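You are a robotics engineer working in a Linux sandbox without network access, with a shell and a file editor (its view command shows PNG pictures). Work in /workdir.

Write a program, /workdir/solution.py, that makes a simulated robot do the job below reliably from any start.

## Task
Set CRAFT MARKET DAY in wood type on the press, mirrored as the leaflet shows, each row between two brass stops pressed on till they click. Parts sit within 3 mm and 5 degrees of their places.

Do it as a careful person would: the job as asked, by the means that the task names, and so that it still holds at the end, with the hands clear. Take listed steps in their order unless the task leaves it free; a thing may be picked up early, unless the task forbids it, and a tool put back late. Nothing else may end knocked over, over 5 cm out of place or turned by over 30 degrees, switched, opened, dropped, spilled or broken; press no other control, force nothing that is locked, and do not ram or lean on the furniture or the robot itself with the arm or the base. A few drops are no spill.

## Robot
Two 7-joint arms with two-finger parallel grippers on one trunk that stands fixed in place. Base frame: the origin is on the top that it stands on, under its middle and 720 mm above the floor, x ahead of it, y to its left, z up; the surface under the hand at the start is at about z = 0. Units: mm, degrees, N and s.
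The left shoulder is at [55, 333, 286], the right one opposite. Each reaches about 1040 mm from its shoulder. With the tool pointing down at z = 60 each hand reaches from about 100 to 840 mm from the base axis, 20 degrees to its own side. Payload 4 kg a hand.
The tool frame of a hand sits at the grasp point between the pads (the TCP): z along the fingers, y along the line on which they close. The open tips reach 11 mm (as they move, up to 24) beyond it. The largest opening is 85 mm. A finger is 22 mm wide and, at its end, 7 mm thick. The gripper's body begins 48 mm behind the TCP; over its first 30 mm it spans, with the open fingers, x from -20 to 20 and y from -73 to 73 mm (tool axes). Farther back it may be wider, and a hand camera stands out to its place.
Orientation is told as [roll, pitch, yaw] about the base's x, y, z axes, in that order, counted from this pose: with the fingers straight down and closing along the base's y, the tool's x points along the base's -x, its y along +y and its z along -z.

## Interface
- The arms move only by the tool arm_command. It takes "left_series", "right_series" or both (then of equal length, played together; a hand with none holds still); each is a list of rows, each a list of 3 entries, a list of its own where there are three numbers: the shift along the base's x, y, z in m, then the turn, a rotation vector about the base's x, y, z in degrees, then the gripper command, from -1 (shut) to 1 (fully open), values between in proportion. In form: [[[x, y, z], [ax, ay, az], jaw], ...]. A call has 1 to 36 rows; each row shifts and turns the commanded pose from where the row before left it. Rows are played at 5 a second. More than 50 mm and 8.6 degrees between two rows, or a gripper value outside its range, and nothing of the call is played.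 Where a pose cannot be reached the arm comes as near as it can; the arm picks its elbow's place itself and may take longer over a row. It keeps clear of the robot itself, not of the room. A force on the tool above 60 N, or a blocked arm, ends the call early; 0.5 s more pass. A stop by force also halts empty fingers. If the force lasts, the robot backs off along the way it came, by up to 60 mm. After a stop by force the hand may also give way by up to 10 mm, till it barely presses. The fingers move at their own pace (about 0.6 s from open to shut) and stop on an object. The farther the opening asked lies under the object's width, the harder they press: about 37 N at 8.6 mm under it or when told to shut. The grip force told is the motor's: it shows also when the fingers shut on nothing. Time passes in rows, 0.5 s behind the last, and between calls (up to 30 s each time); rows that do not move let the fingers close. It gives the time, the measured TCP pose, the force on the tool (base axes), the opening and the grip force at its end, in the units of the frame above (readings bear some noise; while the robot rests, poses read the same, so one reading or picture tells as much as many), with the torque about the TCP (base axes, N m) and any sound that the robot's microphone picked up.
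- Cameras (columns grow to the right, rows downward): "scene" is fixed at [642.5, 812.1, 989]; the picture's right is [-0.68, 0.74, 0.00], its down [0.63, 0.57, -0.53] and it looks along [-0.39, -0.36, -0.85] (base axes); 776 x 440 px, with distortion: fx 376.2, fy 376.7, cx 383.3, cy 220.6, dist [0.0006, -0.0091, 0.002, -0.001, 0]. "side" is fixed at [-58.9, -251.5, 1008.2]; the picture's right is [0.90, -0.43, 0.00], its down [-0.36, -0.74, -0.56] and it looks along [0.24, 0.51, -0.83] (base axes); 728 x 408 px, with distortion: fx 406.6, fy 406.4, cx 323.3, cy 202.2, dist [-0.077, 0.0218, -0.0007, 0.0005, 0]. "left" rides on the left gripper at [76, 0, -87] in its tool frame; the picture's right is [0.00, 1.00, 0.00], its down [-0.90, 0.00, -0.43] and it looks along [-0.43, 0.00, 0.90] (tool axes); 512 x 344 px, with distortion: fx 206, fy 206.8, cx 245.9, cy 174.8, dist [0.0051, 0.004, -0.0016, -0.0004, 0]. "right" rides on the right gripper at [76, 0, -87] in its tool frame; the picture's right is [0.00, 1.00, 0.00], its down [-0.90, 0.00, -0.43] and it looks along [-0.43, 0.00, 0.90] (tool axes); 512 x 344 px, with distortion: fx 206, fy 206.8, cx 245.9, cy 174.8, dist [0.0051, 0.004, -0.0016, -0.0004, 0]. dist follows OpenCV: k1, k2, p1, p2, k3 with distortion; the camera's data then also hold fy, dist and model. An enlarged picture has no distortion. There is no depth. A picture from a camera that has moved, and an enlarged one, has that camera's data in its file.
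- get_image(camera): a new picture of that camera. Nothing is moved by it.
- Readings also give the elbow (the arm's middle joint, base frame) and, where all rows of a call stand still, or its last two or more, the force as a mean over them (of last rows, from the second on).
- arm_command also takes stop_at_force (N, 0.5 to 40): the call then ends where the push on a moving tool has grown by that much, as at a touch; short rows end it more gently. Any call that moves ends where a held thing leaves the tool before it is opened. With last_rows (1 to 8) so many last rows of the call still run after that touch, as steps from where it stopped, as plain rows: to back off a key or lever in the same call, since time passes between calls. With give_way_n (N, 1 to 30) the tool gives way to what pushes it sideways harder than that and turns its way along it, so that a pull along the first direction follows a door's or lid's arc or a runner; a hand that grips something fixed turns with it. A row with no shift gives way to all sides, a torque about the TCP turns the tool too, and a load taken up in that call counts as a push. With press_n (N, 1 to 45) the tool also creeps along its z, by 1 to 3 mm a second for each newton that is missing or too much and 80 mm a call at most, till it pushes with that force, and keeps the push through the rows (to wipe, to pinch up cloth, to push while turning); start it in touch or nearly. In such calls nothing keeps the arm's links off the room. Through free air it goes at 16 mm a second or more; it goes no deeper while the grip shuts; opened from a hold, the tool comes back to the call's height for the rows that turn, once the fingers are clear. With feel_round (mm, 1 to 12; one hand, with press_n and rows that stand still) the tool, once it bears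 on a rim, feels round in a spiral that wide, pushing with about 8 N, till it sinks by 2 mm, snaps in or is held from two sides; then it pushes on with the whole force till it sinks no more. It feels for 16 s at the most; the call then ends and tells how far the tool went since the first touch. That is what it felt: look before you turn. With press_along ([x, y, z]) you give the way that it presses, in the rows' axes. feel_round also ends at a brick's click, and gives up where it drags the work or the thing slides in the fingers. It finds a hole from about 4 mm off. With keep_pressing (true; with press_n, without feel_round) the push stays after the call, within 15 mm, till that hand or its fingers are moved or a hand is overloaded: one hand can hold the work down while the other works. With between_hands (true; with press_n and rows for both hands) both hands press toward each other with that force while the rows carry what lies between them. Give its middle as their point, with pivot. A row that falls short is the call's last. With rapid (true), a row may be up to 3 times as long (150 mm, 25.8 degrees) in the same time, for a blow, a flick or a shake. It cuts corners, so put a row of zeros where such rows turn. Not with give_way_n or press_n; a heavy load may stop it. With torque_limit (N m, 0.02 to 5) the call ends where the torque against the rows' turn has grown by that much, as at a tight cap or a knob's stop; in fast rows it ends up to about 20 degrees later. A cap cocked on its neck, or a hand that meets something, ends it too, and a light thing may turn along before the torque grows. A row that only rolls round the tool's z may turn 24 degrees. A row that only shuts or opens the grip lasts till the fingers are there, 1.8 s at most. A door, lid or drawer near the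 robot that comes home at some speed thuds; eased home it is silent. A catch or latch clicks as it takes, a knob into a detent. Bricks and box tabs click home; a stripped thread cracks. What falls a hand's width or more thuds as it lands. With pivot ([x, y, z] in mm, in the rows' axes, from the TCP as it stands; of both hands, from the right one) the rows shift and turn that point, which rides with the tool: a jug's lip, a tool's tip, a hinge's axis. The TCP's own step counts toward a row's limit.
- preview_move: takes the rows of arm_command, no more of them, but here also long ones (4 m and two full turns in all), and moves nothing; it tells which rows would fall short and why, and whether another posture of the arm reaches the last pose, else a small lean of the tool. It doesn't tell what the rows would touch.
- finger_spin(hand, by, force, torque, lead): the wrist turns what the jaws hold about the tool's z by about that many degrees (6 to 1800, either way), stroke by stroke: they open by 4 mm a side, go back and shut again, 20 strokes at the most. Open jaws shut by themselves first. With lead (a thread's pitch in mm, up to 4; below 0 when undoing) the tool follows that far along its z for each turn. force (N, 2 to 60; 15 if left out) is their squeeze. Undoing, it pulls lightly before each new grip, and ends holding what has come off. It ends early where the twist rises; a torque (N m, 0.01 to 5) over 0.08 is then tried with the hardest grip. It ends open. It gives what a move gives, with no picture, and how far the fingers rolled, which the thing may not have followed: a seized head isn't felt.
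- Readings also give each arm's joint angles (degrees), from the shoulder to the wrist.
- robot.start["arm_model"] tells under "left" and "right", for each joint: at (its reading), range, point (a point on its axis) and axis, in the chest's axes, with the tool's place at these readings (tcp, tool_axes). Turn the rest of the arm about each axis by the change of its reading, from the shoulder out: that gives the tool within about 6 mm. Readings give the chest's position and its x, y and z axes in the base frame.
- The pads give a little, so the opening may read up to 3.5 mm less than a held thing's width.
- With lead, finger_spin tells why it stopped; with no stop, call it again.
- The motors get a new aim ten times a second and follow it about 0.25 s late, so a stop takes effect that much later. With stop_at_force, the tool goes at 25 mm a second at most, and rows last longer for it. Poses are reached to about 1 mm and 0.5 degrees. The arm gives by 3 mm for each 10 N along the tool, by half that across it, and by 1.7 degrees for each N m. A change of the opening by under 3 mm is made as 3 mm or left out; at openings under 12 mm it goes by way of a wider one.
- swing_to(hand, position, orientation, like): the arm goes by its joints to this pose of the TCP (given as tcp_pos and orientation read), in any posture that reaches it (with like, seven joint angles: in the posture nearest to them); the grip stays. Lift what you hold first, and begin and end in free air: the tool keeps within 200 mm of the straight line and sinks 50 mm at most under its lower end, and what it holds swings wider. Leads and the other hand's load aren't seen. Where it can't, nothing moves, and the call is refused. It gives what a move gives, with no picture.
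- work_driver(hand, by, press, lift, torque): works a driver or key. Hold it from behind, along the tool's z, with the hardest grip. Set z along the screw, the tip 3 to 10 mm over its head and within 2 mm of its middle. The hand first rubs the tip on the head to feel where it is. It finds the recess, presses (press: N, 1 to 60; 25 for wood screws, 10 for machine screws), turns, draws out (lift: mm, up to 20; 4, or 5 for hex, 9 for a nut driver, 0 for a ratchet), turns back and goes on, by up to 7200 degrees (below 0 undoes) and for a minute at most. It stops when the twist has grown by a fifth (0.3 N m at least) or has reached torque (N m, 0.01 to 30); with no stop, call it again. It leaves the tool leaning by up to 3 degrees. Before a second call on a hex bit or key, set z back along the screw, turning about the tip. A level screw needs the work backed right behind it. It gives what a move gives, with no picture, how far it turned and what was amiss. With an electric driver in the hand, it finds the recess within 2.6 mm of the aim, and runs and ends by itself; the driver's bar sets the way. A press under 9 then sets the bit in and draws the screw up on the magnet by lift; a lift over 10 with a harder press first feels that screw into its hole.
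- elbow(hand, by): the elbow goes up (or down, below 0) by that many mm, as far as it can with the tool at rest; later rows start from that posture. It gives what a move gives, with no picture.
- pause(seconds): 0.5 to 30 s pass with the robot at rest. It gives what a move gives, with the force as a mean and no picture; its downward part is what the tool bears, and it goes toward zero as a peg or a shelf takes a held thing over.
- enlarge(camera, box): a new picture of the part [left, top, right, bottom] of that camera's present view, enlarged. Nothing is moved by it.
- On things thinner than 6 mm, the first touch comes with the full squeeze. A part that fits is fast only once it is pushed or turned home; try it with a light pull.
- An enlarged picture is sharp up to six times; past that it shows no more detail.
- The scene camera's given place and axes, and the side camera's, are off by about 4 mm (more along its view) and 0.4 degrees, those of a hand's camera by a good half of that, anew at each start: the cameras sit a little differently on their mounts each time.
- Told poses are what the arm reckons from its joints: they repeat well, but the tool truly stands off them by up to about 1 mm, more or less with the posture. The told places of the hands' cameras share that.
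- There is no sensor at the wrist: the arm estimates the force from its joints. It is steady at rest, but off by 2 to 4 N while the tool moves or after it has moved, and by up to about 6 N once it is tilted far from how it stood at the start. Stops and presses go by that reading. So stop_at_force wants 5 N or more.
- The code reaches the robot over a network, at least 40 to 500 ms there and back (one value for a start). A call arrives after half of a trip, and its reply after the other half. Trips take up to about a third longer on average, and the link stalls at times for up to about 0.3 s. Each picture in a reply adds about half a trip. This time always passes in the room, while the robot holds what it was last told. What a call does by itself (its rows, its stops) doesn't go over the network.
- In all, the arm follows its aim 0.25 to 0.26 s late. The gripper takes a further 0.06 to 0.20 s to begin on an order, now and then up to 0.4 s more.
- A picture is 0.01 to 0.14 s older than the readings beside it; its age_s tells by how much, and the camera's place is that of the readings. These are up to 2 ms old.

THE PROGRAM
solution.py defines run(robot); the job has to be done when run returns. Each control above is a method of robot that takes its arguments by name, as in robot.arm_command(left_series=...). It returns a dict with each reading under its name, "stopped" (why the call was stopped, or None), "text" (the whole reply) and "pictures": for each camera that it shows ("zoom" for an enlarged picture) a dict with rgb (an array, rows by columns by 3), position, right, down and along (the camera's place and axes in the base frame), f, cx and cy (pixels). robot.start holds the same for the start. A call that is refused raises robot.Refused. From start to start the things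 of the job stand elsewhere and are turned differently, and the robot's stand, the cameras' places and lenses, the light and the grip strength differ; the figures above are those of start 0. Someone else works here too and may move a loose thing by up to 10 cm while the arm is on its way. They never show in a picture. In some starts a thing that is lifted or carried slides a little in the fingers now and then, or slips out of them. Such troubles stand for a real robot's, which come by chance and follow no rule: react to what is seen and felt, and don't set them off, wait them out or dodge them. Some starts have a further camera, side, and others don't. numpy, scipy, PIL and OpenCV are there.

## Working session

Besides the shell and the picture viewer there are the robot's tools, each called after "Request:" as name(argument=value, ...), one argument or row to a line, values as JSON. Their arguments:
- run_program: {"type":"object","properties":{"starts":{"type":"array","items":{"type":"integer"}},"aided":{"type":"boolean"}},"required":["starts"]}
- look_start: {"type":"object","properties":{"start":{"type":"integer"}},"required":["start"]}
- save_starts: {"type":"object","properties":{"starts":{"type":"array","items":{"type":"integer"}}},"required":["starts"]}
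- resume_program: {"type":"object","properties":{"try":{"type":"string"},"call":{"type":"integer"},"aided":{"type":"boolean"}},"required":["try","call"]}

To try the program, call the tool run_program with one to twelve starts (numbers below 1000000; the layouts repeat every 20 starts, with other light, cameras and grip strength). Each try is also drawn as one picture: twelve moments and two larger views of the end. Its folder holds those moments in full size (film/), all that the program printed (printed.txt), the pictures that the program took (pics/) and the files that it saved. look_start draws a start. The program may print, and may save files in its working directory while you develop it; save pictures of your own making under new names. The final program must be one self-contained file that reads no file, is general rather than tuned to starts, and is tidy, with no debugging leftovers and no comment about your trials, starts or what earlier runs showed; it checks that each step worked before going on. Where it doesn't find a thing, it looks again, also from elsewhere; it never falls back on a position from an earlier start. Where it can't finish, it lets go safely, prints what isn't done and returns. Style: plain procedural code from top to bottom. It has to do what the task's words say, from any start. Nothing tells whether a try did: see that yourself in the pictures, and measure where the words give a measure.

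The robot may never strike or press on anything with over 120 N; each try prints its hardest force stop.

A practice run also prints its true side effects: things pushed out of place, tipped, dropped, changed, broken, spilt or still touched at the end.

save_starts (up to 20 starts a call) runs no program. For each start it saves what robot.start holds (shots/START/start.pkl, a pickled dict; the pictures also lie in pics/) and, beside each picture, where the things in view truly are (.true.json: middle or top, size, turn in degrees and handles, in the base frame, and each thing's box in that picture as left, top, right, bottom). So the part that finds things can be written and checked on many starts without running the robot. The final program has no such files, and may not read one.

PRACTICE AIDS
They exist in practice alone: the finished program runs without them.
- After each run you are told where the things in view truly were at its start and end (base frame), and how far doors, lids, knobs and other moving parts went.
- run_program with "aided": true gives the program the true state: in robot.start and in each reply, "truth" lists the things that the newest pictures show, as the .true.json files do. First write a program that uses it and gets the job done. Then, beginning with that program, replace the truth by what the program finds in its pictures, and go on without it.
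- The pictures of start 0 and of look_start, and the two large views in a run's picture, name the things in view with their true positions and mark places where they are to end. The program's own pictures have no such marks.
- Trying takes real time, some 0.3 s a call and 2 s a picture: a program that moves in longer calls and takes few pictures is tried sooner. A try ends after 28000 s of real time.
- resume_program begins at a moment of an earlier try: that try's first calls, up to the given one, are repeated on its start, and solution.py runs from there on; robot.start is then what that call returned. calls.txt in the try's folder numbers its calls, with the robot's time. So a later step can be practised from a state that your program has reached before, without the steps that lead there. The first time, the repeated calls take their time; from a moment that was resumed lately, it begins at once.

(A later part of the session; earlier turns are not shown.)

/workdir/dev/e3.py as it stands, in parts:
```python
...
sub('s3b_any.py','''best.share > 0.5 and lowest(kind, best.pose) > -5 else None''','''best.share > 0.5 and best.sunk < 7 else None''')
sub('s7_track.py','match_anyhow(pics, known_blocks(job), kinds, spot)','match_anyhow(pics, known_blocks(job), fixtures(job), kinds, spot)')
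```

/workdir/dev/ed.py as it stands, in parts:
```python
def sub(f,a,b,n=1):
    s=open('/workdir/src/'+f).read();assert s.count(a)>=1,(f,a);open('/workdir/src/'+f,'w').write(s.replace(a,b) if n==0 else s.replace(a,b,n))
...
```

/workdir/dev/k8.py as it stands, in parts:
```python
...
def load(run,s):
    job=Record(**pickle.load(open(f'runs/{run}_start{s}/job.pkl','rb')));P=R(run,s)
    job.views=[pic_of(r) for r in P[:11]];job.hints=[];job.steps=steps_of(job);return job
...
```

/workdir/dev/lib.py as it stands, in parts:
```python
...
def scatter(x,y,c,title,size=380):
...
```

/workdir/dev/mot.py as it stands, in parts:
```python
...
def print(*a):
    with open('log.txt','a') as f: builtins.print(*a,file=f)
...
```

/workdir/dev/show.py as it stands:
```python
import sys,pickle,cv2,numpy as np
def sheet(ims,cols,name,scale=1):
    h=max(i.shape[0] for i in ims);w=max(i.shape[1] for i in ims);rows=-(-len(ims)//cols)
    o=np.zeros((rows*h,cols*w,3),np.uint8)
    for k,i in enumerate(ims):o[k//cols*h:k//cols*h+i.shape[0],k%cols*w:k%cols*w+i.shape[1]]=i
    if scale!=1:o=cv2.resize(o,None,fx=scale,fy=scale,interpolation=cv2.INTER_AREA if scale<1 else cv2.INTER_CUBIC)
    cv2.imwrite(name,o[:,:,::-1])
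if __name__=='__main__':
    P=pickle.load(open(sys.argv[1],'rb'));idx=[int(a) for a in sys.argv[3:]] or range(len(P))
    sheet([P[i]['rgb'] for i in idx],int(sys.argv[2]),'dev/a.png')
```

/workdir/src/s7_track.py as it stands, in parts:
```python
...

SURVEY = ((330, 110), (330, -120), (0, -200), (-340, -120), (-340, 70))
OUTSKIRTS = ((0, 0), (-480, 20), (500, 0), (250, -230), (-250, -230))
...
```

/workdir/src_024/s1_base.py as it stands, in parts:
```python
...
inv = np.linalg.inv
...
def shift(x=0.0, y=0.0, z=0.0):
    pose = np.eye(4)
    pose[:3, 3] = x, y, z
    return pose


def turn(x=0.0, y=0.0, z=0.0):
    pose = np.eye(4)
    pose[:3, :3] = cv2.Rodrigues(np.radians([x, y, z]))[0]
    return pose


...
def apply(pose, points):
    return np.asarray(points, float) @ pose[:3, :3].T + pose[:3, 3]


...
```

```bash
cd /workdir && cat src/s9_hand.py dev/hooks.py dev/m5.py
```

```text
# ---------------------------------------------------------------- handling a part

def settle(job, hand, goal):
    """Moves to a tool pose nearby and makes up for what the arm falls short."""
    for _ in range(2):
        if norm(six_of(inv(goal) @ tool_now(job, hand))) > 0.5:
            move(job, hand, goal)


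def push(job, hand, force, seconds, **options):
    rows = rows_through(job, hand, [np.eye(4)] * round(5 * seconds + 1))
    return play(job, hand, rows, press_n=force, press_along=[0, 0, -1], **options)


def height_over(job, hand, tool):
    return tool_now(job, hand)[2, 3] - tool[2, 3]


def lift_off(job, hand, rise):
    """Raises the hand; after a push, the first part of the way only takes the strain out of the arm."""
    goal = shift(z=rise) @ tool_now(job, hand)
    for _ in range(5):
        if height_over(job, hand, goal) < -4:
            move(job, hand, shift(z=-height_over(job, hand, goal)) @ tool_now(job, hand))


def is_holding(job, plan):
    return opening_now(job, plan.hand) > 8


def shun(job, plan, pose):
    """Notes that the planned grip did not work at this pose of the part."""
    job.shunned.append((plan.hand, pose @ plan.grip))
    return False


def loaded_shape(plan):
    return hand_shape(round(plan.span)) + (balls(apply(plan.in_hand, hull_of(plan.kind))),)


def can_deliver(job, plan):
    """Whether the arm, now above the part, would get through the rest of the plan."""
    hand, over_end = plan.hand, raised(plan.kind, plan.end) @ plan.grip
    things = obstacles(job, hand, plan.part)
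    for climb in (0, 60, 250):
        for way in routes(job, hand, tool_now(job, hand), over_end, loaded_shape(plan), things, climb, twist_now(job, hand)):
            down = way[-1] - (0, 0, over_end[2, 3] - (plan.end @ plan.grip)[2, 3], 0, 0, 0)
            if can_follow(job, hand, np.vstack([way, down])):
                return True
    return False


def pick_up(job, plan):
    """Looks at the part from above, grips it and lifts it; False if things are not as planned."""
    hand, kind = plan.hand, plan.kind
    set_opening(job, hand, plan.span + JAW_ROOM)
    if not reach(job, hand, lifted(kind, plan.start, plan.start @ plan.grip, plan.slanted)):
        return shun(job, plan, plan.start)
    if not can_deliver(job, plan):
        return shun(job, plan, plan.end)
    pic = look(job, hand, centre_of(plan.part), 1.5)
    part = see_again(job, pic, plan.part)
    if part is None:
        return doubt(job, plan.part)
    start = part.pose @ inv(plan.part.pose) @ plan.start
    tool = pic.to_arm @ start @ plan.grip
    if norm(six_of(inv(plan.start) @ start)) > 10:
        return False
    if clearance(job, hand, tool[None], hand_shape(round(plan.span + JAW_ROOM)), obstacles(job, hand, part))[0] < 0:
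        return shun(job, plan, plan.start)
    # The fingers come down within the plane of their pads.
    above = tool @ shift(z=-28) if plan.slanted else shift(*(28 * ((0, 0, 1) - tool[2, 1] * tool[:3, 1]))) @ tool
    clear = lifted(kind, start, tool, plan.slanted)
    move(job, hand, above)
    move(job, hand, tool, 5, stop_at_force=8)
    gripped = norm(six_of(inv(tool) @ tool_now(job, hand))) < 2.5
    if gripped:
        set_opening(job, hand, 0)
        gripped = -4 < opening_now(job, hand) - plan.span < 2.5
    if not gripped:
        set_opening(job, hand, plan.span + JAW_ROOM)
        move(job, hand, above)
        move(job, hand, clear)
        shun(job, plan, plan.start)
        return doubt(job, part)
    plan.in_hand = inv(tool_now(job, hand)) @ pic.to_arm @ start
    plan.in_hand[1, 3] = inv(plan.grip)[1, 3]
    forget(job, part)
    job.held = plan
    move(job, hand, clear, 20)
    return True


def let_go(job, plan, rise):
    set_opening(job, plan.hand, plan.span + JAW_ROOM)
    job.held = None
    lift_off(job, plan.hand, rise)


def carry(job, plan, pose):
    """Takes the held part to above a pose, low over the bench if there is such a way."""
    for climb in (0, 60, 250):
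        goal = raised(plan.kind, pose) @ plan.grip
        if is_holding(job, plan) and travel(job, plan.hand, goal, loaded_shape(plan), climb=climb):
            return is_holding(job, plan)
    return False


def lay_down(job, plan, pose):
    """Lays the held part on the bench; it may have slid in the fingers on the way."""
    hand, tool = plan.hand, pose @ plan.grip
    if not carry(job, plan, pose):
        return False
    move(job, hand, shift(z=30) @ tool)
    move(job, hand, shift(z=-8) @ tool, 3, stop_at_force=6)
    if not is_holding(job, plan):
        return False
    if height_over(job, hand, tool) > 22:
        job.hints.append(pose[:3, 3])
        move(job, hand, raised(plan.kind, pose) @ plan.grip)
        return False
    let_go(job, plan, 45)
    job.loose.append(Record(kind=plan.kind, pose=shift(z=-lowest(plan.kind, pose)) @ pose, range=np.inf))
    return True


def free_hand(job):
    """Lays down what a hand still holds; tells whether there was nothing to lose or that worked."""
    plan = job.held
    if plan is None:
        return True
    hand, here = plan.hand, tool_now(job, plan.hand) @ inv(plan.grip)
    if is_holding(job, plan):
        lift_off(job, hand, CARRY_HEIGHT - lowest(plan.kind, here))
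        poses, costs = strain_on_bench(job, plan, free_spots(job))
        costs += [apart(pose, here) / 200 for pose in poses]
        costs += abs(wrap(headings(poses @ plan.grip) - headings(tool_now(job, hand)))) / 200
        for index in np.argsort(costs)[:60:10]:
            if is_holding(job, plan) and lay_down(job, plan, poses[index]):
                return True
    if is_holding(job, plan):
        move(job, hand, shift(z=-lowest(plan.kind, tool_now(job, hand) @ inv(plan.grip))) @ tool_now(job, hand), 3, stop_at_force=6)
    job.last_seen[plan.kind] = tool_now(job, hand)[:3, 3]
    let_go(job, plan, 40)
    return False


def drag_out(job, part):
    """Draws a stray part out of a corner in which it can't be gripped; False if there is no way to try that."""
    for drag in cheapest([drag for hand in HANDS for drag in drags(job, hand, part)], 6):
        set_opening(job, drag.hand, 0)
        if reach(job, drag.hand, shift(z=6) @ drag.tool):
            move(job, drag.hand, shift(z=-6) @ drag.tool, 2, stop_at_force=5)
            steps = [shift(*point) for point in np.linspace((0, 0, 0), drag.way, 16)]
            play(job, drag.hand, rows_through(job, drag.hand, steps), press_n=7, press_along=[0, 0, -1])
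            lift_off(job, drag.hand, 15)
            doubt(job, part)
            return True
    return False


# ---------------------------------------------------------------- setting a part on the press

def find_press_again(job, pic, part, press, spread):
    """The press as a picture shows it round a part, which counts for more than what the arm reckons."""
    edges = press_edges([(other.kind, inv(job.press) @ other.pose) for other in job.placed if other is not part])
    return fit([cover(pic, [apply(part.pose, body_of(part.kind))], 3)], press, edges, spread * np.repeat((1, 0.2), 3))


def find_held(pic, kind, expected):
    """The pose of the held part, which may have slid and swung between the pads, and its share of edges."""
    spread = (1.5, 1.5, 1, 1, 1, 0.01) if kind == STOP else (2, 1, 2, 0.5, 3, 0.5)
    search = [(0, 6, 1), (1, 2, 1), (2, 4, 1)] + ([] if kind == STOP else [(4, 8, 2)])
    best, most = fit([pic], expected, part_edges(kind, EITHER), spread, search)
    if most < 0.75:
        for x, z, angle in itertools.product((0, -6, 6), (0, -7) if kind == STOP else (0, -7, -14), (0, -18, 18)):
            guess = expected @ shift(x, 0, z) @ middle_of(kind) @ turn(y=angle) @ inv(middle_of(kind))
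            pose, share = fit([pic], guess, part_edges(kind, EITHER), spread, search)
            if share > most + 0.1:
                best, most = pose, share
    return best, most


def sight(job, plan):
    """Finds the held part and the press from one place; gives the part's goal in the arm's reckoning, or None."""
    hand, kind = plan.hand, plan.kind
    wide, close = look(job, hand), look(job, hand, (plan.end + tool_now(job, hand) @ plan.in_hand)[:3, 3] / 2, 2.2)
    pose, share = find_held(close, kind, close.tool @ plan.in_hand)
    press, press_share = find_press_again(job, wide, Record(kind=kind, pose=pose), job.press, 1.5)
    if share < 0.55 or press_share < 0.45:
        return None
    press, _ = find_press_again(job, close, Record(kind=kind, pose=pose), press, 0.4)
    plan.in_hand = inv(close.tool) @ pose
    place = close.to_arm @ press @ inv(job.press) @ plan.end
    # The arm knows the height better than a camera that looks from above.
    place[2, 3] = plan.end[2, 3]
    return place


def leeway(job, plan):
    """The sideways shift with which a part comes down clear of its neighbour in the row."""
    side = np.sign((inv(job.press) @ plan.end)[0, 3]) if plan.kind == STOP else -1
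    lag = max((-(inv(part.goal) @ part.pose)[0, 3] for part in job.placed if apart(part.goal, plan.end) < 50), default=0)
    return shift(*(side * np.clip(2 + lag, 2.5, 6) * job.press[:3, 0]))


def seat_letter(job, plan, tool):
    """Lowers the letter onto the bar beside its place and slides it up to its neighbour."""
    hand, beside = plan.hand, leeway(job, plan) @ tool
    move(job, hand, shift(z=max(height_over(job, hand, tool) - 8, 30)) @ beside)
    move(job, hand, shift(z=7) @ beside, 5, stop_at_force=8)
    if height_over(job, hand, tool) > 10 or not is_holding(job, plan):
        return False
    settle(job, hand, shift(z=7) @ beside)
    move(job, hand, shift(z=-3.5) @ beside, 1.5, stop_at_force=5)
    if height_over(job, hand, tool) > 1.6 and is_holding(job, plan):
        # The letter may stand on top of the bar: feel across it for the groove.
        across = [shift(*(1.5 * math.sin(angle) * job.press[:3, 1])) for angle in np.linspace(0, 2 * np.pi, 17)]
        play(job, hand, rows_through(job, hand, across), press_n=6, press_along=[0, 0, -1])
    if height_over(job, hand, tool) > 2.6 or not is_holding(job, plan):
        return False
    home = shift(z=height_over(job, hand, tool) + 0.3) @ shift(*(0.4 * job.press[:3, 0])) @ tool
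    move(job, hand, home, 1, stop_at_force=8)
    return True


def seat_stop(job, plan, tool):
    """Lowers the stop beside the end of its row, brings it over its pin and slips it on."""
    hand, beside = plan.hand, leeway(job, plan) @ tool
    move(job, hand, shift(z=max(height_over(job, hand, tool) - 8, 26)) @ beside)
    move(job, hand, shift(z=11.5) @ beside, 4, stop_at_force=8)
    if height_over(job, hand, tool) > 13.5 or not is_holding(job, plan):
        return False
    settle(job, hand, shift(z=11.5) @ tool)
    push(job, hand, 9, 1.8)
    if height_over(job, hand, tool) > 4.5 and is_holding(job, plan):
        push(job, hand, 10, 1, feel_round=3)
    return height_over(job, hand, tool) < 4.5 and apart(tool_now(job, hand), tool) < 5 and is_holding(job, plan)


def deliver(job, plan):
    """Carries the held part to its goal, seats it and lets go; gives its place in the arm's reckoning, or None."""
    hand, seat = plan.hand, seat_stop if plan.kind == STOP else seat_letter
    if carry(job, plan, plan.end):
        over = tool_now(job, hand)
        for aside in (0, 0, 0.7, -0.7):
            place = sight(job, plan)
            if place is not None:
                tool = place @ shift(y=aside) @ inv(plan.in_hand)
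                gap = clearance(job, hand, (plan.end @ inv(plan.in_hand))[None], hand_shape(round(plan.span)),
                                obstacles(job, hand))[0]
                if gap < -2 or not can_follow(job, hand, straight_to(job, hand, tool)):
                    break
                if seat(job, plan, tool):
                    let_go(job, plan, 36)
                    return place
            if not is_holding(job, plan):
                break
            lift_off(job, hand, -height_over(job, hand, over))
    if is_holding(job, plan):
        shun(job, plan, plan.end)
    return None


def press_home(job, part, place, first_hand, clicks):
    """Presses on the middle of a stop with shut fingers, in various ways till it clicks; tells whether it did."""
    choices = list(itertools.product((0, -20, 10, 20, 30, 40, 50), (0, -2, 2, -4, 4)))
    tips = np.array([shift(aside) @ fingertip(tilt) for tilt, aside in choices])
    top = shift(*place[:2, 3], STOP_SEAT + STOP_HEIGHT + 2) @ turn(z=yaw_of(place))
    tools = (lookalikes(STOP, top)[:, None] @ tips).reshape(-1, 4, 4)
    poorness = np.resize([(tilt / 25) ** 2 + (tilt != 0) + (aside / 2) ** 2 for tilt, aside in choices], len(tools))
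    stages = [shift(z=height) @ tools for height in (-2, 10, 25)]
    costs = {hand: strain(job, hand, stages, hand_shape(0), obstacles(job, hand, part, parked=True)) + poorness
             + abs(wrap(headings(tools) - headings(tool_now(job, hand)))) / 90 + 3 * (hand != first_hand) for hand in HANDS}
    for _ in range(6):
        hand = min(HANDS, key=lambda hand: costs[hand].min())
        if job.clicks > clicks or not np.isfinite(costs[hand].min()):
            break
        tool = tools[costs[hand].argmin()]
        costs[hand] += 4 * np.exp(-abs(wrap(headings(tools) - headings(tool))) / 30)
        set_opening(job, hand, 0)
        if reach(job, hand, shift(z=5) @ tool):
            for force in (25, 35, 45):
                if job.clicks == clicks:
                    push(job, hand, force, 2)
            lift_off(job, hand, 25)
    return job.clicks > clicks


def in_place(job, pic, part):
    """Measures where a set part lies; False if it is off or can't be made out."""
    if share_in_sight(pic, part) < 0.7 or norm(centre_of(part) - pic.pose[:3, 3]) > 260:
        return False
    press, press_share = find_press_again(job, pic, part, job.press, 1.5)
    goal = press @ inv(job.press) @ part.goal
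    spread = (2, 2, 1, 1, 1, 0.01) if part.kind == STOP else (2, 2, 1.5, 2, 1, 2)
    pose, share = fit([pic], goal, part_edges(part.kind), spread, [(0, 5, 1), (1, 2, 1), (2, 4, 1)])
    if share < 0.5 or press_share < 0.45:
        return False
    off = six_of(inv(goal) @ pose)
    sits = bool(np.all(abs(off) < ((3, 3, 5, 6, 6, 1) if part.kind == STOP else (4.5, 2, 3.5, 3.5, 5, 3))))
    part.pose = part.goal @ (shift(off[0] * (part.kind != STOP)) if sits else nudge(off))
    return sits


def first_astray(job, parts, pic=None):
    """Looks over set parts, from several sides where in doubt; gives the first that is not in its place."""
    for part in parts:
        for distance_off in (170, 200, 180, None):
            if pic is not None and in_place(job, pic, part):
                break
            if distance_off is None:
                return part
            pic = scan(job, centre_of(part), distance_off, 1.5)
    return None




import pickle as _pk, time as _tm, traceback as _tb
np.set_printoptions(precision=2,suppress=True,linewidth=200)
_LOG=open('log.txt','a',buffering=1);_PICS=[];_J=[None];_T0=_tm.time()
def log(*a):
    j=_J[0];print(f"[{j.now['clock'] if j else 0:6.1f} {_tm.time()-_T0:4.0f} p{len(_PICS)}]",*a,file=_LOG)
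def _wrap(name,after,before=None):
    f=globals()[name]
    def g(*a,**k):
        if before: before(*a,**k)
        r=f(*a,**k);after(r,*a,**k);return r
    globals()[name]=g
_LAST=[None];_REF=[np.eye(4)];_FITLOG=[False]
def _newjob(r,robot):
    _J[0]=r;e=robot.enlarge
    def enlarge(**k): _LAST[0]=e(**k);return _LAST[0]
    robot.enlarge=enlarge;el=robot.elbow;sw=robot.swing_to
    def elbow(**k):
        h=k['hand'];a=r.now;b=el(**k);log('    elbow',k,a[h+'_elbow'],b[h+'_elbow'],b['stopped']);return b
    def swing_to(**k): log('!swing',k);return sw(**k)
    robot.elbow=elbow;robot.swing_to=swing_to
_wrap('new_job',_newjob)
def _look(r,job,hand,*a,**k):
    shot=dict(_LAST[0]['pictures']['zoom'])
    _PICS.append(dict(shot=shot,hand=hand,mount=job.mount[hand].copy(),balance=job.balance[hand].copy(),opening=opening_now(job,hand),press=job.press.copy(),truth=_LAST[0].get('truth'),leaflet=job.leaflet,
        placed=[(p.kind,p.pose.copy()) for p in job.placed],loose=[(p.kind,p.pose.copy()) for p in job.loose],fits=[]));r.index=len(_PICS)-1
_wrap('look',_look)
import warnings;warnings.simplefilter('ignore')
def _pp(job,pose): return coords_of(inv(job.press)@pose).round()
def _play(r,job,hand,rows,**k):
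    n=job.now;extra=[l[:150] for l in n['text'].split('\n') if not l.startswith(("left","right","clock","chest","stops so far","hardest press"))]
    d=(inv(job.press)[:3,:3]@(tool_now(job,hand)-_REF[0])[:3,3])
    if k: log('    play',hand,{a:b for a,b in k.items() if a!='press_along'},d,n[hand+'_ft_force'],n[hand+'_gripper_width'],[e[:60] for e in extra])
    elif not r or extra: log('!   play',hand,_pp(job,tool_now(job,hand)),n[hand+'_ft_force'],n[hand+'_gripper_width'],extra)
_wrap('play',_play)
_wrap('travel',lambda r,job,hand,goal,*a,**k:log('   travel' if r else '!  travel',hand,_pp(job,goal),r,np.round(job.now[hand+'_joint angles']),k.get('climb','')))
def can_follow(job,hand,waypoints):
    reply=job.robot.preview_move(**{hand+"_series":rows_through(job,hand,steps_along(waypoints,400,60))})
    ok="fall short" not in reply["text"]
    if not ok: log('!   preview',hand,waypoints.round().astype(int).tolist(),reply['text'][:200].replace('\n',' '))
    return ok
_fit=fit
def fit(pics,pose,edges_of,*a,**k):
    r=_fit(pics,pose,edges_of,*a,**k);pic=pics[0]
    if _FITLOG[0]:
        if _FITLOG[0] is True: log('    fit',six_of(inv(pose)@r[0]),round(r[1],2))
        if hasattr(pic,'index'): _PICS[pic.index]['fits'].append((r[0],edges_of(pic,r[0])))
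    return r
def _logged(name):
    f=globals()[name]
    def g(*a,**k):
        _FITLOG[0]=True
        try: return f(*a,**k)
        finally: _FITLOG[0]=False
    globals()[name]=g
_logged('sight');_logged('in_place')
_fh=find_held
def find_held(pic,kind,e):
    _FITLOG[0]=False;r=_fh(pic,kind,e);_FITLOG[0]=True;log('    held',six_of(inv(e)@r[0]),round(r[1],2));_PICS[pic.index]['fits'].append((r[0],part_edges(kind)(pic,r[0])));return r
def _state(job):
    st={k:v for k,v in vars(job).items() if k not in('robot','views','lens')};st['now']={k:v for k,v in job.now.items() if k not in('pictures','truth')};return st
def _plan(r,job,kind,goal):
    if r is None: log('!plan None',kind);_pk.dump(_state(job),open('stuck.pkl','wb'));return
    _REF[0]=r.start@r.grip
    log(' plan' if r.final else '!plan relay',kind,r.hand,round(r.cost,2),r.span,coords_of(r.grip).round(),_pp(job,r.start@r.grip),_pp(job,r.end@r.grip))
_wrap('choose_plan',_plan)
_wrap('work_on',lambda *a:None,lambda job,step:log('STEP',step.name))
def _resc(r,job,part):
    log('!stray',part.kind,six_of(inv(job.press)@part.pose).round(),'lean',round(lean_of(part.pose)),'low',round(lowest(part.kind,part.pose),1));_plan(r,job,part.kind,None)
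_wrap('rescue_plan',_resc)
_ANY=[]
def _any(r,pics,known,things,kinds,spot):
    log('!match_any',kinds,apply(inv(_J[0].press),spot).round(),[p.index for p in pics],r and (r.kind,(r.pose@middle_of(r.kind))[:3,3].round(1),round(lean_of(r.pose)),round(r.share,2)))
    _ANY.append(([p.index for p in pics],known,kinds,spot,r));_pk.dump(_ANY,open('any.pkl','wb'))
    if r:
        for p in pics: _PICS[p.index]['fits'].append((r.pose,stray_edges(r.kind)(p,r.pose)))
_wrap('match_anyhow',_any)
def _again(r,job,pic,part):
    log('  again' if r else '! again',part.kind,r and six_of(inv(part.pose)@r.pose))
    if r: _PICS[pic.index]['fits'].append((r.pose,stray_edges(r.kind)(pic,r.pose)))
_wrap('see_again',_again)
_wrap('clearing_plan',lambda r,job,p:log('! clearing',r and r.kind))
_wrap('examine',lambda *a:None,lambda job,spot:log('! examine',apply(inv(job.press),spot)[:2].round()))
_wrap('take_back',lambda r,job,part:log('! take_back',part.name))
_wrap('pick_up',lambda r,job,p:log('  picked' if r else '! picked',r,opening_now(job,p.hand),six_of(p.in_hand@p.grip)))
def _sight(r,job,p):
    if r is None: log('! sight failed')
    else: _REF[0]=r@inv(p.in_hand);d=six_of(p.in_hand@p.grip);log('! slid' if norm(d[:3])>4 or norm(d[3:])>4 else '  sight',six_of(inv(p.end)@r),'in hand',d)
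_wrap('sight',_sight)
for _n in('seat_letter','seat_stop','deliver','press_home','lay_down','carry','can_deliver'): _wrap(_n,lambda r,*a,_n=_n,**k:(r is None or r is False or r is np.False_) and log('! '+_n,r))
_wrap('in_place',lambda r,job,pic,part:log('  in_place',part.kind,r,six_of(inv(part.goal)@part.pose)))
_wrap('scan',lambda r,job,t,*d,**k:log(' scan',apply(inv(job.press),t).round(),r is not None,missing(job),len(job.loose),[apply(inv(job.press),h)[:2].round().tolist() for h in job.hints]))
_wrap('doubt',lambda *a:None,lambda job,p:log('! doubt',p.kind))
_wrap('free_hand',lambda *a:None,lambda job:job.held and log('! free_hand',is_holding(job,job.held),_pp(job,tool_now(job,job.held.hand))))
_wrap('get_ready',lambda r,job:_pk.dump(_state(job),open('job.pkl','wb')))
_run=run
def run(robot):
    try: _run(robot)
    except Exception: print(_tb.format_exc());log('!',_tb.format_exc())
    log('END');_pk.dump(_PICS,open('pics.pkl','wb'))
_wrap('drag_out',lambda r,job,p:log('! drag_out',p.kind,r))
exec(open('/workdir/dev/lib.py').read())
import warnings;warnings.simplefilter('ignore')
for run,s in (('024',78),('022',56),('022',58),('024',62)):
    job=Record(**pickle.load(open(f'runs/{run}_start{s}/job.pkl','rb')));job.views=[pic_of(r) for r in R(run,s)[:11]];job.hints=[]
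    pp=lambda p:coords_of(inv(job.press)@p).round()
    old=dict(job.home);job.home={h:home_of(job,h) for h in HANDS}
    print(s,coords_of(job.press).round()[:4],[(pp(old[h])[:4].tolist(),pp(job.home[h])[:4].tolist()) for h in HANDS])
    print('  views',[[round(float(viewpoints(job,h,apply(job.press,(x,y,20)),d,sl)[1].min()),1) for h in HANDS] for (x,y),d,sl in [(p,320,0) for p in SURVEY]+[(p,280,50) for p in UNDER_ROLLER]+[((0,0),250,0)]])
    job.steps=steps_of(job);costs=[]
    for st in job.steps:
        p=choose_plan(job,st.kind,st.goal)
        if p is None: costs.append(None);continue
        costs.append((round(float(p.cost),1),p.hand[0]+('' if p.final else 'R')));forget(job,p.part);job.placed.append(Record(**vars(st),pose=st.goal))
    print('  ',' '.join(f'{c[0]}{c[1]}' if c else 'NONE' for c in costs))
```

```bash
cd /workdir && cat dev/lib.py | head -60; ls shots/0 shots/0/pics; python3 - <<'E'
import json,glob
d=json.load(open(glob.glob('/workdir/shots/0/pics/*scene.true.json')[0]))
print(type(d)); print(json.dumps(d)[:1200])
E
```

```text
import sys,pickle,glob,time,json
sys.path.insert(0,'/workdir/dev')
from show import sheet
for f in sorted(glob.glob('/workdir/src/s*.py')): exec(compile(open(f).read(),f,'exec'))
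np.set_printoptions(precision=2,suppress=True,linewidth=170)
L=lambda r:pickle.load(open(glob.glob(f'/workdir/runs/{r}*/pics.pkl')[0],'rb'))
CAM0=np.eye(4);CAM0[:3,:3]=np.array([[0,1,0],[-0.9033,0,-0.429],[-0.429,0,0.9033]]).T;CAM0[:3,3]=76,0,-87
def draw(pic,items,k=1,mask=True):
    im=np.clip(pic.rgb,0,255).astype(np.uint8)
    if mask: im[pic.free==0]=im[pic.free==0]//2+np.uint8([60,0,60])
    im=cv2.resize(im,None,fx=k,fy=k,interpolation=cv2.INTER_CUBIC)
    for pose,e,col in items:
        uv=(project(pic,apply(pose,e[:,:6].reshape(-1,2,3)))+.5)*k-.5
        for a,b in uv:
            if abs(a).max()<9000 and abs(b).max()<9000: cv2.line(im,tuple(np.int32(a*8)),tuple(np.int32(b*8)),col,1,cv2.LINE_AA,3)
    return im
def R(run,start): return pickle.load(open(glob.glob(f'/workdir/runs/{run}_start{start}/pics.pkl')[0],'rb'))
def pic_of(r,mask=True):
    p=picture_from(r['shot'],r['mount'],r['balance']);p.tool=p.told@inv(CAMERA)
    return cover(p,[apply(p.tool,b) for b in gripper_blocks(r['opening'])]) if mask else p
def scatter(x,y,c,title,size=380):
    im=np.full((size,size,3),255,np.uint8);x,y=np.array(x),np.array(y);lo=np.array([x.min(),y.min()]);hi=np.array([x.max(),y.max()])
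    f=lambda p:(int(30+(p[0]-lo[0])/(hi[0]-lo[0])*(size-40)),int(size-25-(p[1]-lo[1])/(hi[1]-lo[1])*(size-50)))
    for k in (0,1):
        step=10**np.floor(np.log10((hi[k]-lo[k])/2.5));step*=2 if (hi[k]-lo[k])/step>11 else 1
        for v in np.arange(np.ceil(lo[k]/step)*step,hi[k],step):
            a,b=(f((v,lo[1])),f((v,hi[1]))) if k==0 else (f((lo[0],v)),f((hi[0],v)))
            cv2.line(im,a,b,(220,220,220));cv2.putText(im,f'{round(v,3):g}',(a[0]-10,a[1]+15) if k==0 else (0,a[1]+4),0,.35,(0,0,0))
    for p,cc in zip(zip(x,y),c): cv2.circle(im,f(p),2,[(0,0,255),(255,0,0),(0,160,0)][int(cc)],-1)
    cv2.putText(im,title,(35,14),0,.45,(0,0,0));return im
shots/0:
pics
start.pkl

shots/0/pics:
000_left.json
000_left.png
000_left.true.json
000_right.json
000_right.png
000_right.true.json
000_scene.json
000_scene.png
000_scene.true.json
000_side.json
000_side.png
000_side.true.json
<class 'dict'>
{"time_s": 0.0, "things": [{"name": "wooden letter c", "centre": [113.0, 768.0, 12.0], "size": [31.0, 51.0, 23.0], "yaw": -91.0, "tilt": 0, "foot_top_z": [0.0, 23.0], "box": [487, 268, 508, 288]}, {"name": "wooden letter r", "centre": [326.0, -112.0, 12.0], "size": [33.0, 51.0, 23.0], "yaw": 138.0, "tilt": 0, "foot_top_z": [0.0, 23.0], "box": [240, 150, 253, 166]}, {"name": "wooden letter a", "centre": [372.0, 698.0, 12.0], "size": [39.0, 51.0, 23.0], "yaw": -90.0, "tilt": 0, "foot_top_z": [0.0, 23.0], "box": [408, 316, 432, 342]}, {"name": "wooden letter f", "centre": [232.0, -120.0, 12.0], "size": [25.0, 51.0, 23.0], "yaw": -146.0, "tilt": 0, "foot_top_z": [0.0, 23.0], "box": [259, 137, 276, 148]}, {"name": "wooden letter t", "centre": [231.0, 716.0, 12.0], "size": [29.0, 51.0, 23.0], "yaw": -67.0, "tilt": 0, "foot_top_z": [0.0, 23.0], "box": [449, 284, 465, 307]}, {"name": "wooden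 letter m", "centre": [186.0, -16.0, 12.0], "size": [46.0, 51.0, 23.0], "yaw": -87.0, "tilt": 0, "foot_top_z": [0.0, 23.0], "box": [286, 141, 306, 160]}, {"name": "wooden letter a", "centre": [293.0, 801.0, 12.0], "size": [39.0, 51.0, 23.0], "yaw": -82.0, "tilt": 0, "foot_top_z": [0.0, 23.0], "box": [45
```

```bash
cd /workdir && cat > dev/n1.py <<'E'
exec(open('/workdir/dev/lib.py').read())
PR={**{s:(290,350,-90) for s in (0,2,3,4,8,9,10,11,14,19)},**{s:(241,300,-90) for s in (1,5,7,12,15,17)},13:(291,300,-90),6:(290,-351,-90),16:(350.5,9.5,180),18:(350.5,9.5,180)}
P=[];C=[]
for s in range(20):
    seen={}
    for f in glob.glob(f'shots/{s}/pics/*.true.json'):
        for t in json.load(open(f))['things']:
            if 'letter' in t['name'] or 'stop' in t['name']: seen[tuple(t['centre'])]=t['name']
    x,y,a=PR[s];pr=shift(x,y)@turn(z=a)
    pts=apply(inv(pr),np.array(list(seen)))
    P+=list(pts);C+=[0 if s not in(6,16,18) else 1 if s==6 else 2]*len(pts)
P=np.array(P)
cv2.imwrite('dev/a.png',scatter(P[:,0],P[:,1],C,'parts',700))
E
python3 dev/n1.py
```

```text
(no output)
```

View /workdir/dev/a.png

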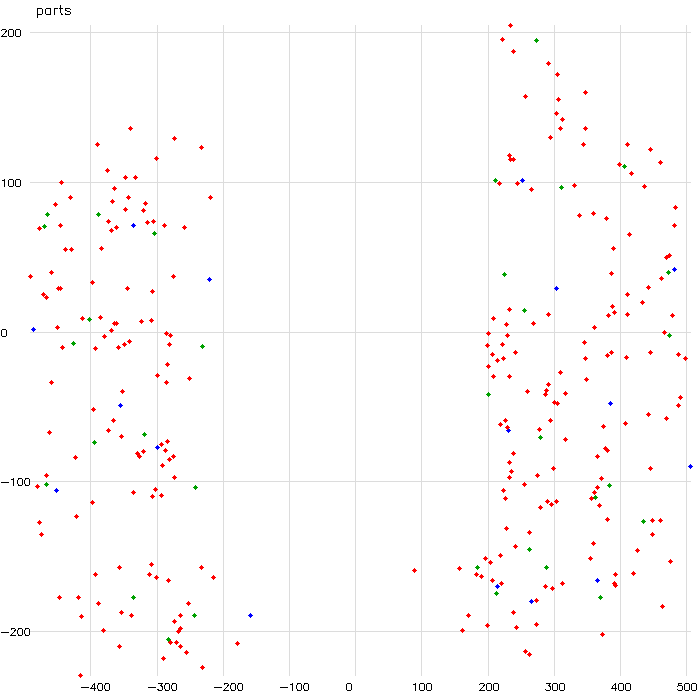

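```bash
cd /workdir && python3 - <<'E'
exec(open('dev/ed.py').read())
sub('s7_track.py','(330, -120), (0, -200), (-340, -120)','(330, -120), (90, -170), (-340, -120)')
E
timeout 550 python3 dev/m5.py; ./build.sh dev/hooks.py; cp -r src src_034
```

```text
78 [350.  10.   0.   0.] [([-85.0, -535.0, 310.0, 30.0], [-85.0, -535.0, 310.0, 30.0]), ([-139.0, 340.0, 310.0, -0.0], [-133.0, 265.0, 310.0, 10.0])]
  views [[0.0, 0.2], [0.2, 0.0], [0.1, 0.0], [0.0, 0.0], [0.0, 0.0], [2.1, 2.0], [1.9, 1.9], [3.6, 5.6], [5.2, 3.6], [0.0, 0.0]]
   0.5l 0.4r 0.4r 0.5l 0.2r 0.1l NONE 0.1l 0.5r 0.5r 1.6r 1.4r 0.5l 2.7lR 0.5l 1.4r 0.5l 1.0r 1.0r 1.1l
56 [349.  10.   0.  -0.] [([-83.0, -535.0, 310.0, 30.0], [-83.0, -535.0, 310.0, 30.0]), ([-141.0, 340.0, 310.0, 0.0], [-134.0, 265.0, 310.0, 10.0])]
  views [[0.0, 0.1], [0.2, 0.0], [0.1, 0.0], [0.0, 0.0], [0.0, 0.0], [2.1, 2.0], [1.9, 1.9], [3.6, 5.6], [5.2, 3.6], [0.0, 0.0]]
   0.4r 0.4l 0.4r 0.2l 0.2r 0.2r 0.7r 0.2l 1.4r 1.4r 1.7r 0.5r 0.5l 0.9r 1.9l 0.9r 0.4l 1.0r 1.0l 1.0l
58 [350.  10.   0.   0.] [([-83.0, -535.0, 310.0, 30.0], [-83.0, -535.0, 310.0, 30.0]), ([-139.0, 340.0, 310.0, -0.0], [-133.0, 266.0, 310.0, 10.0])]
  views [[0.0, 0.1], [0.2, 0.0], [0.1, 0.0], [0.0, 0.0], [0.0, 0.0], [2.1, 2.0], [1.9, 1.9], [3.6, 5.6], [5.2, 3.6], [0.0, 0.0]]
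   0.4r 0.4r 0.4l 0.5l 0.2r 0.1l 0.9l 0.1l 0.5r 0.5r 1.6r 1.4r 0.5l 2.7rR 0.5l 1.4r 0.5l 0.9l 1.0r 1.0l
62 [290. 349.   0.  90.] [([-386.0, -81.0, 310.0, -20.0], [-386.0, -81.0, 310.0, -20.0]), ([894.0, 139.0, 310.0, -120.0], [894.0, 139.0, 310.0, -120.0])]
  views [[0.0, 0.0], [0.0, 0.0], [1.2, 0.0], [0.0, 1.3], [0.0, 1.3], [2.4, 2.0], [2.1, 3.7], [3.1, 2.3], [2.3, inf], [0.0, 0.0]]
   0.4r 0.5r 0.7r 0.3l 0.2r 0.2l 0.6l 0.3l 0.5r 0.4r 1.4l 0.8l 0.7r 0.6l 0.5r 3.7lR 1.5l 1.1l 2.1l 2.8r
2257 solution.py
```

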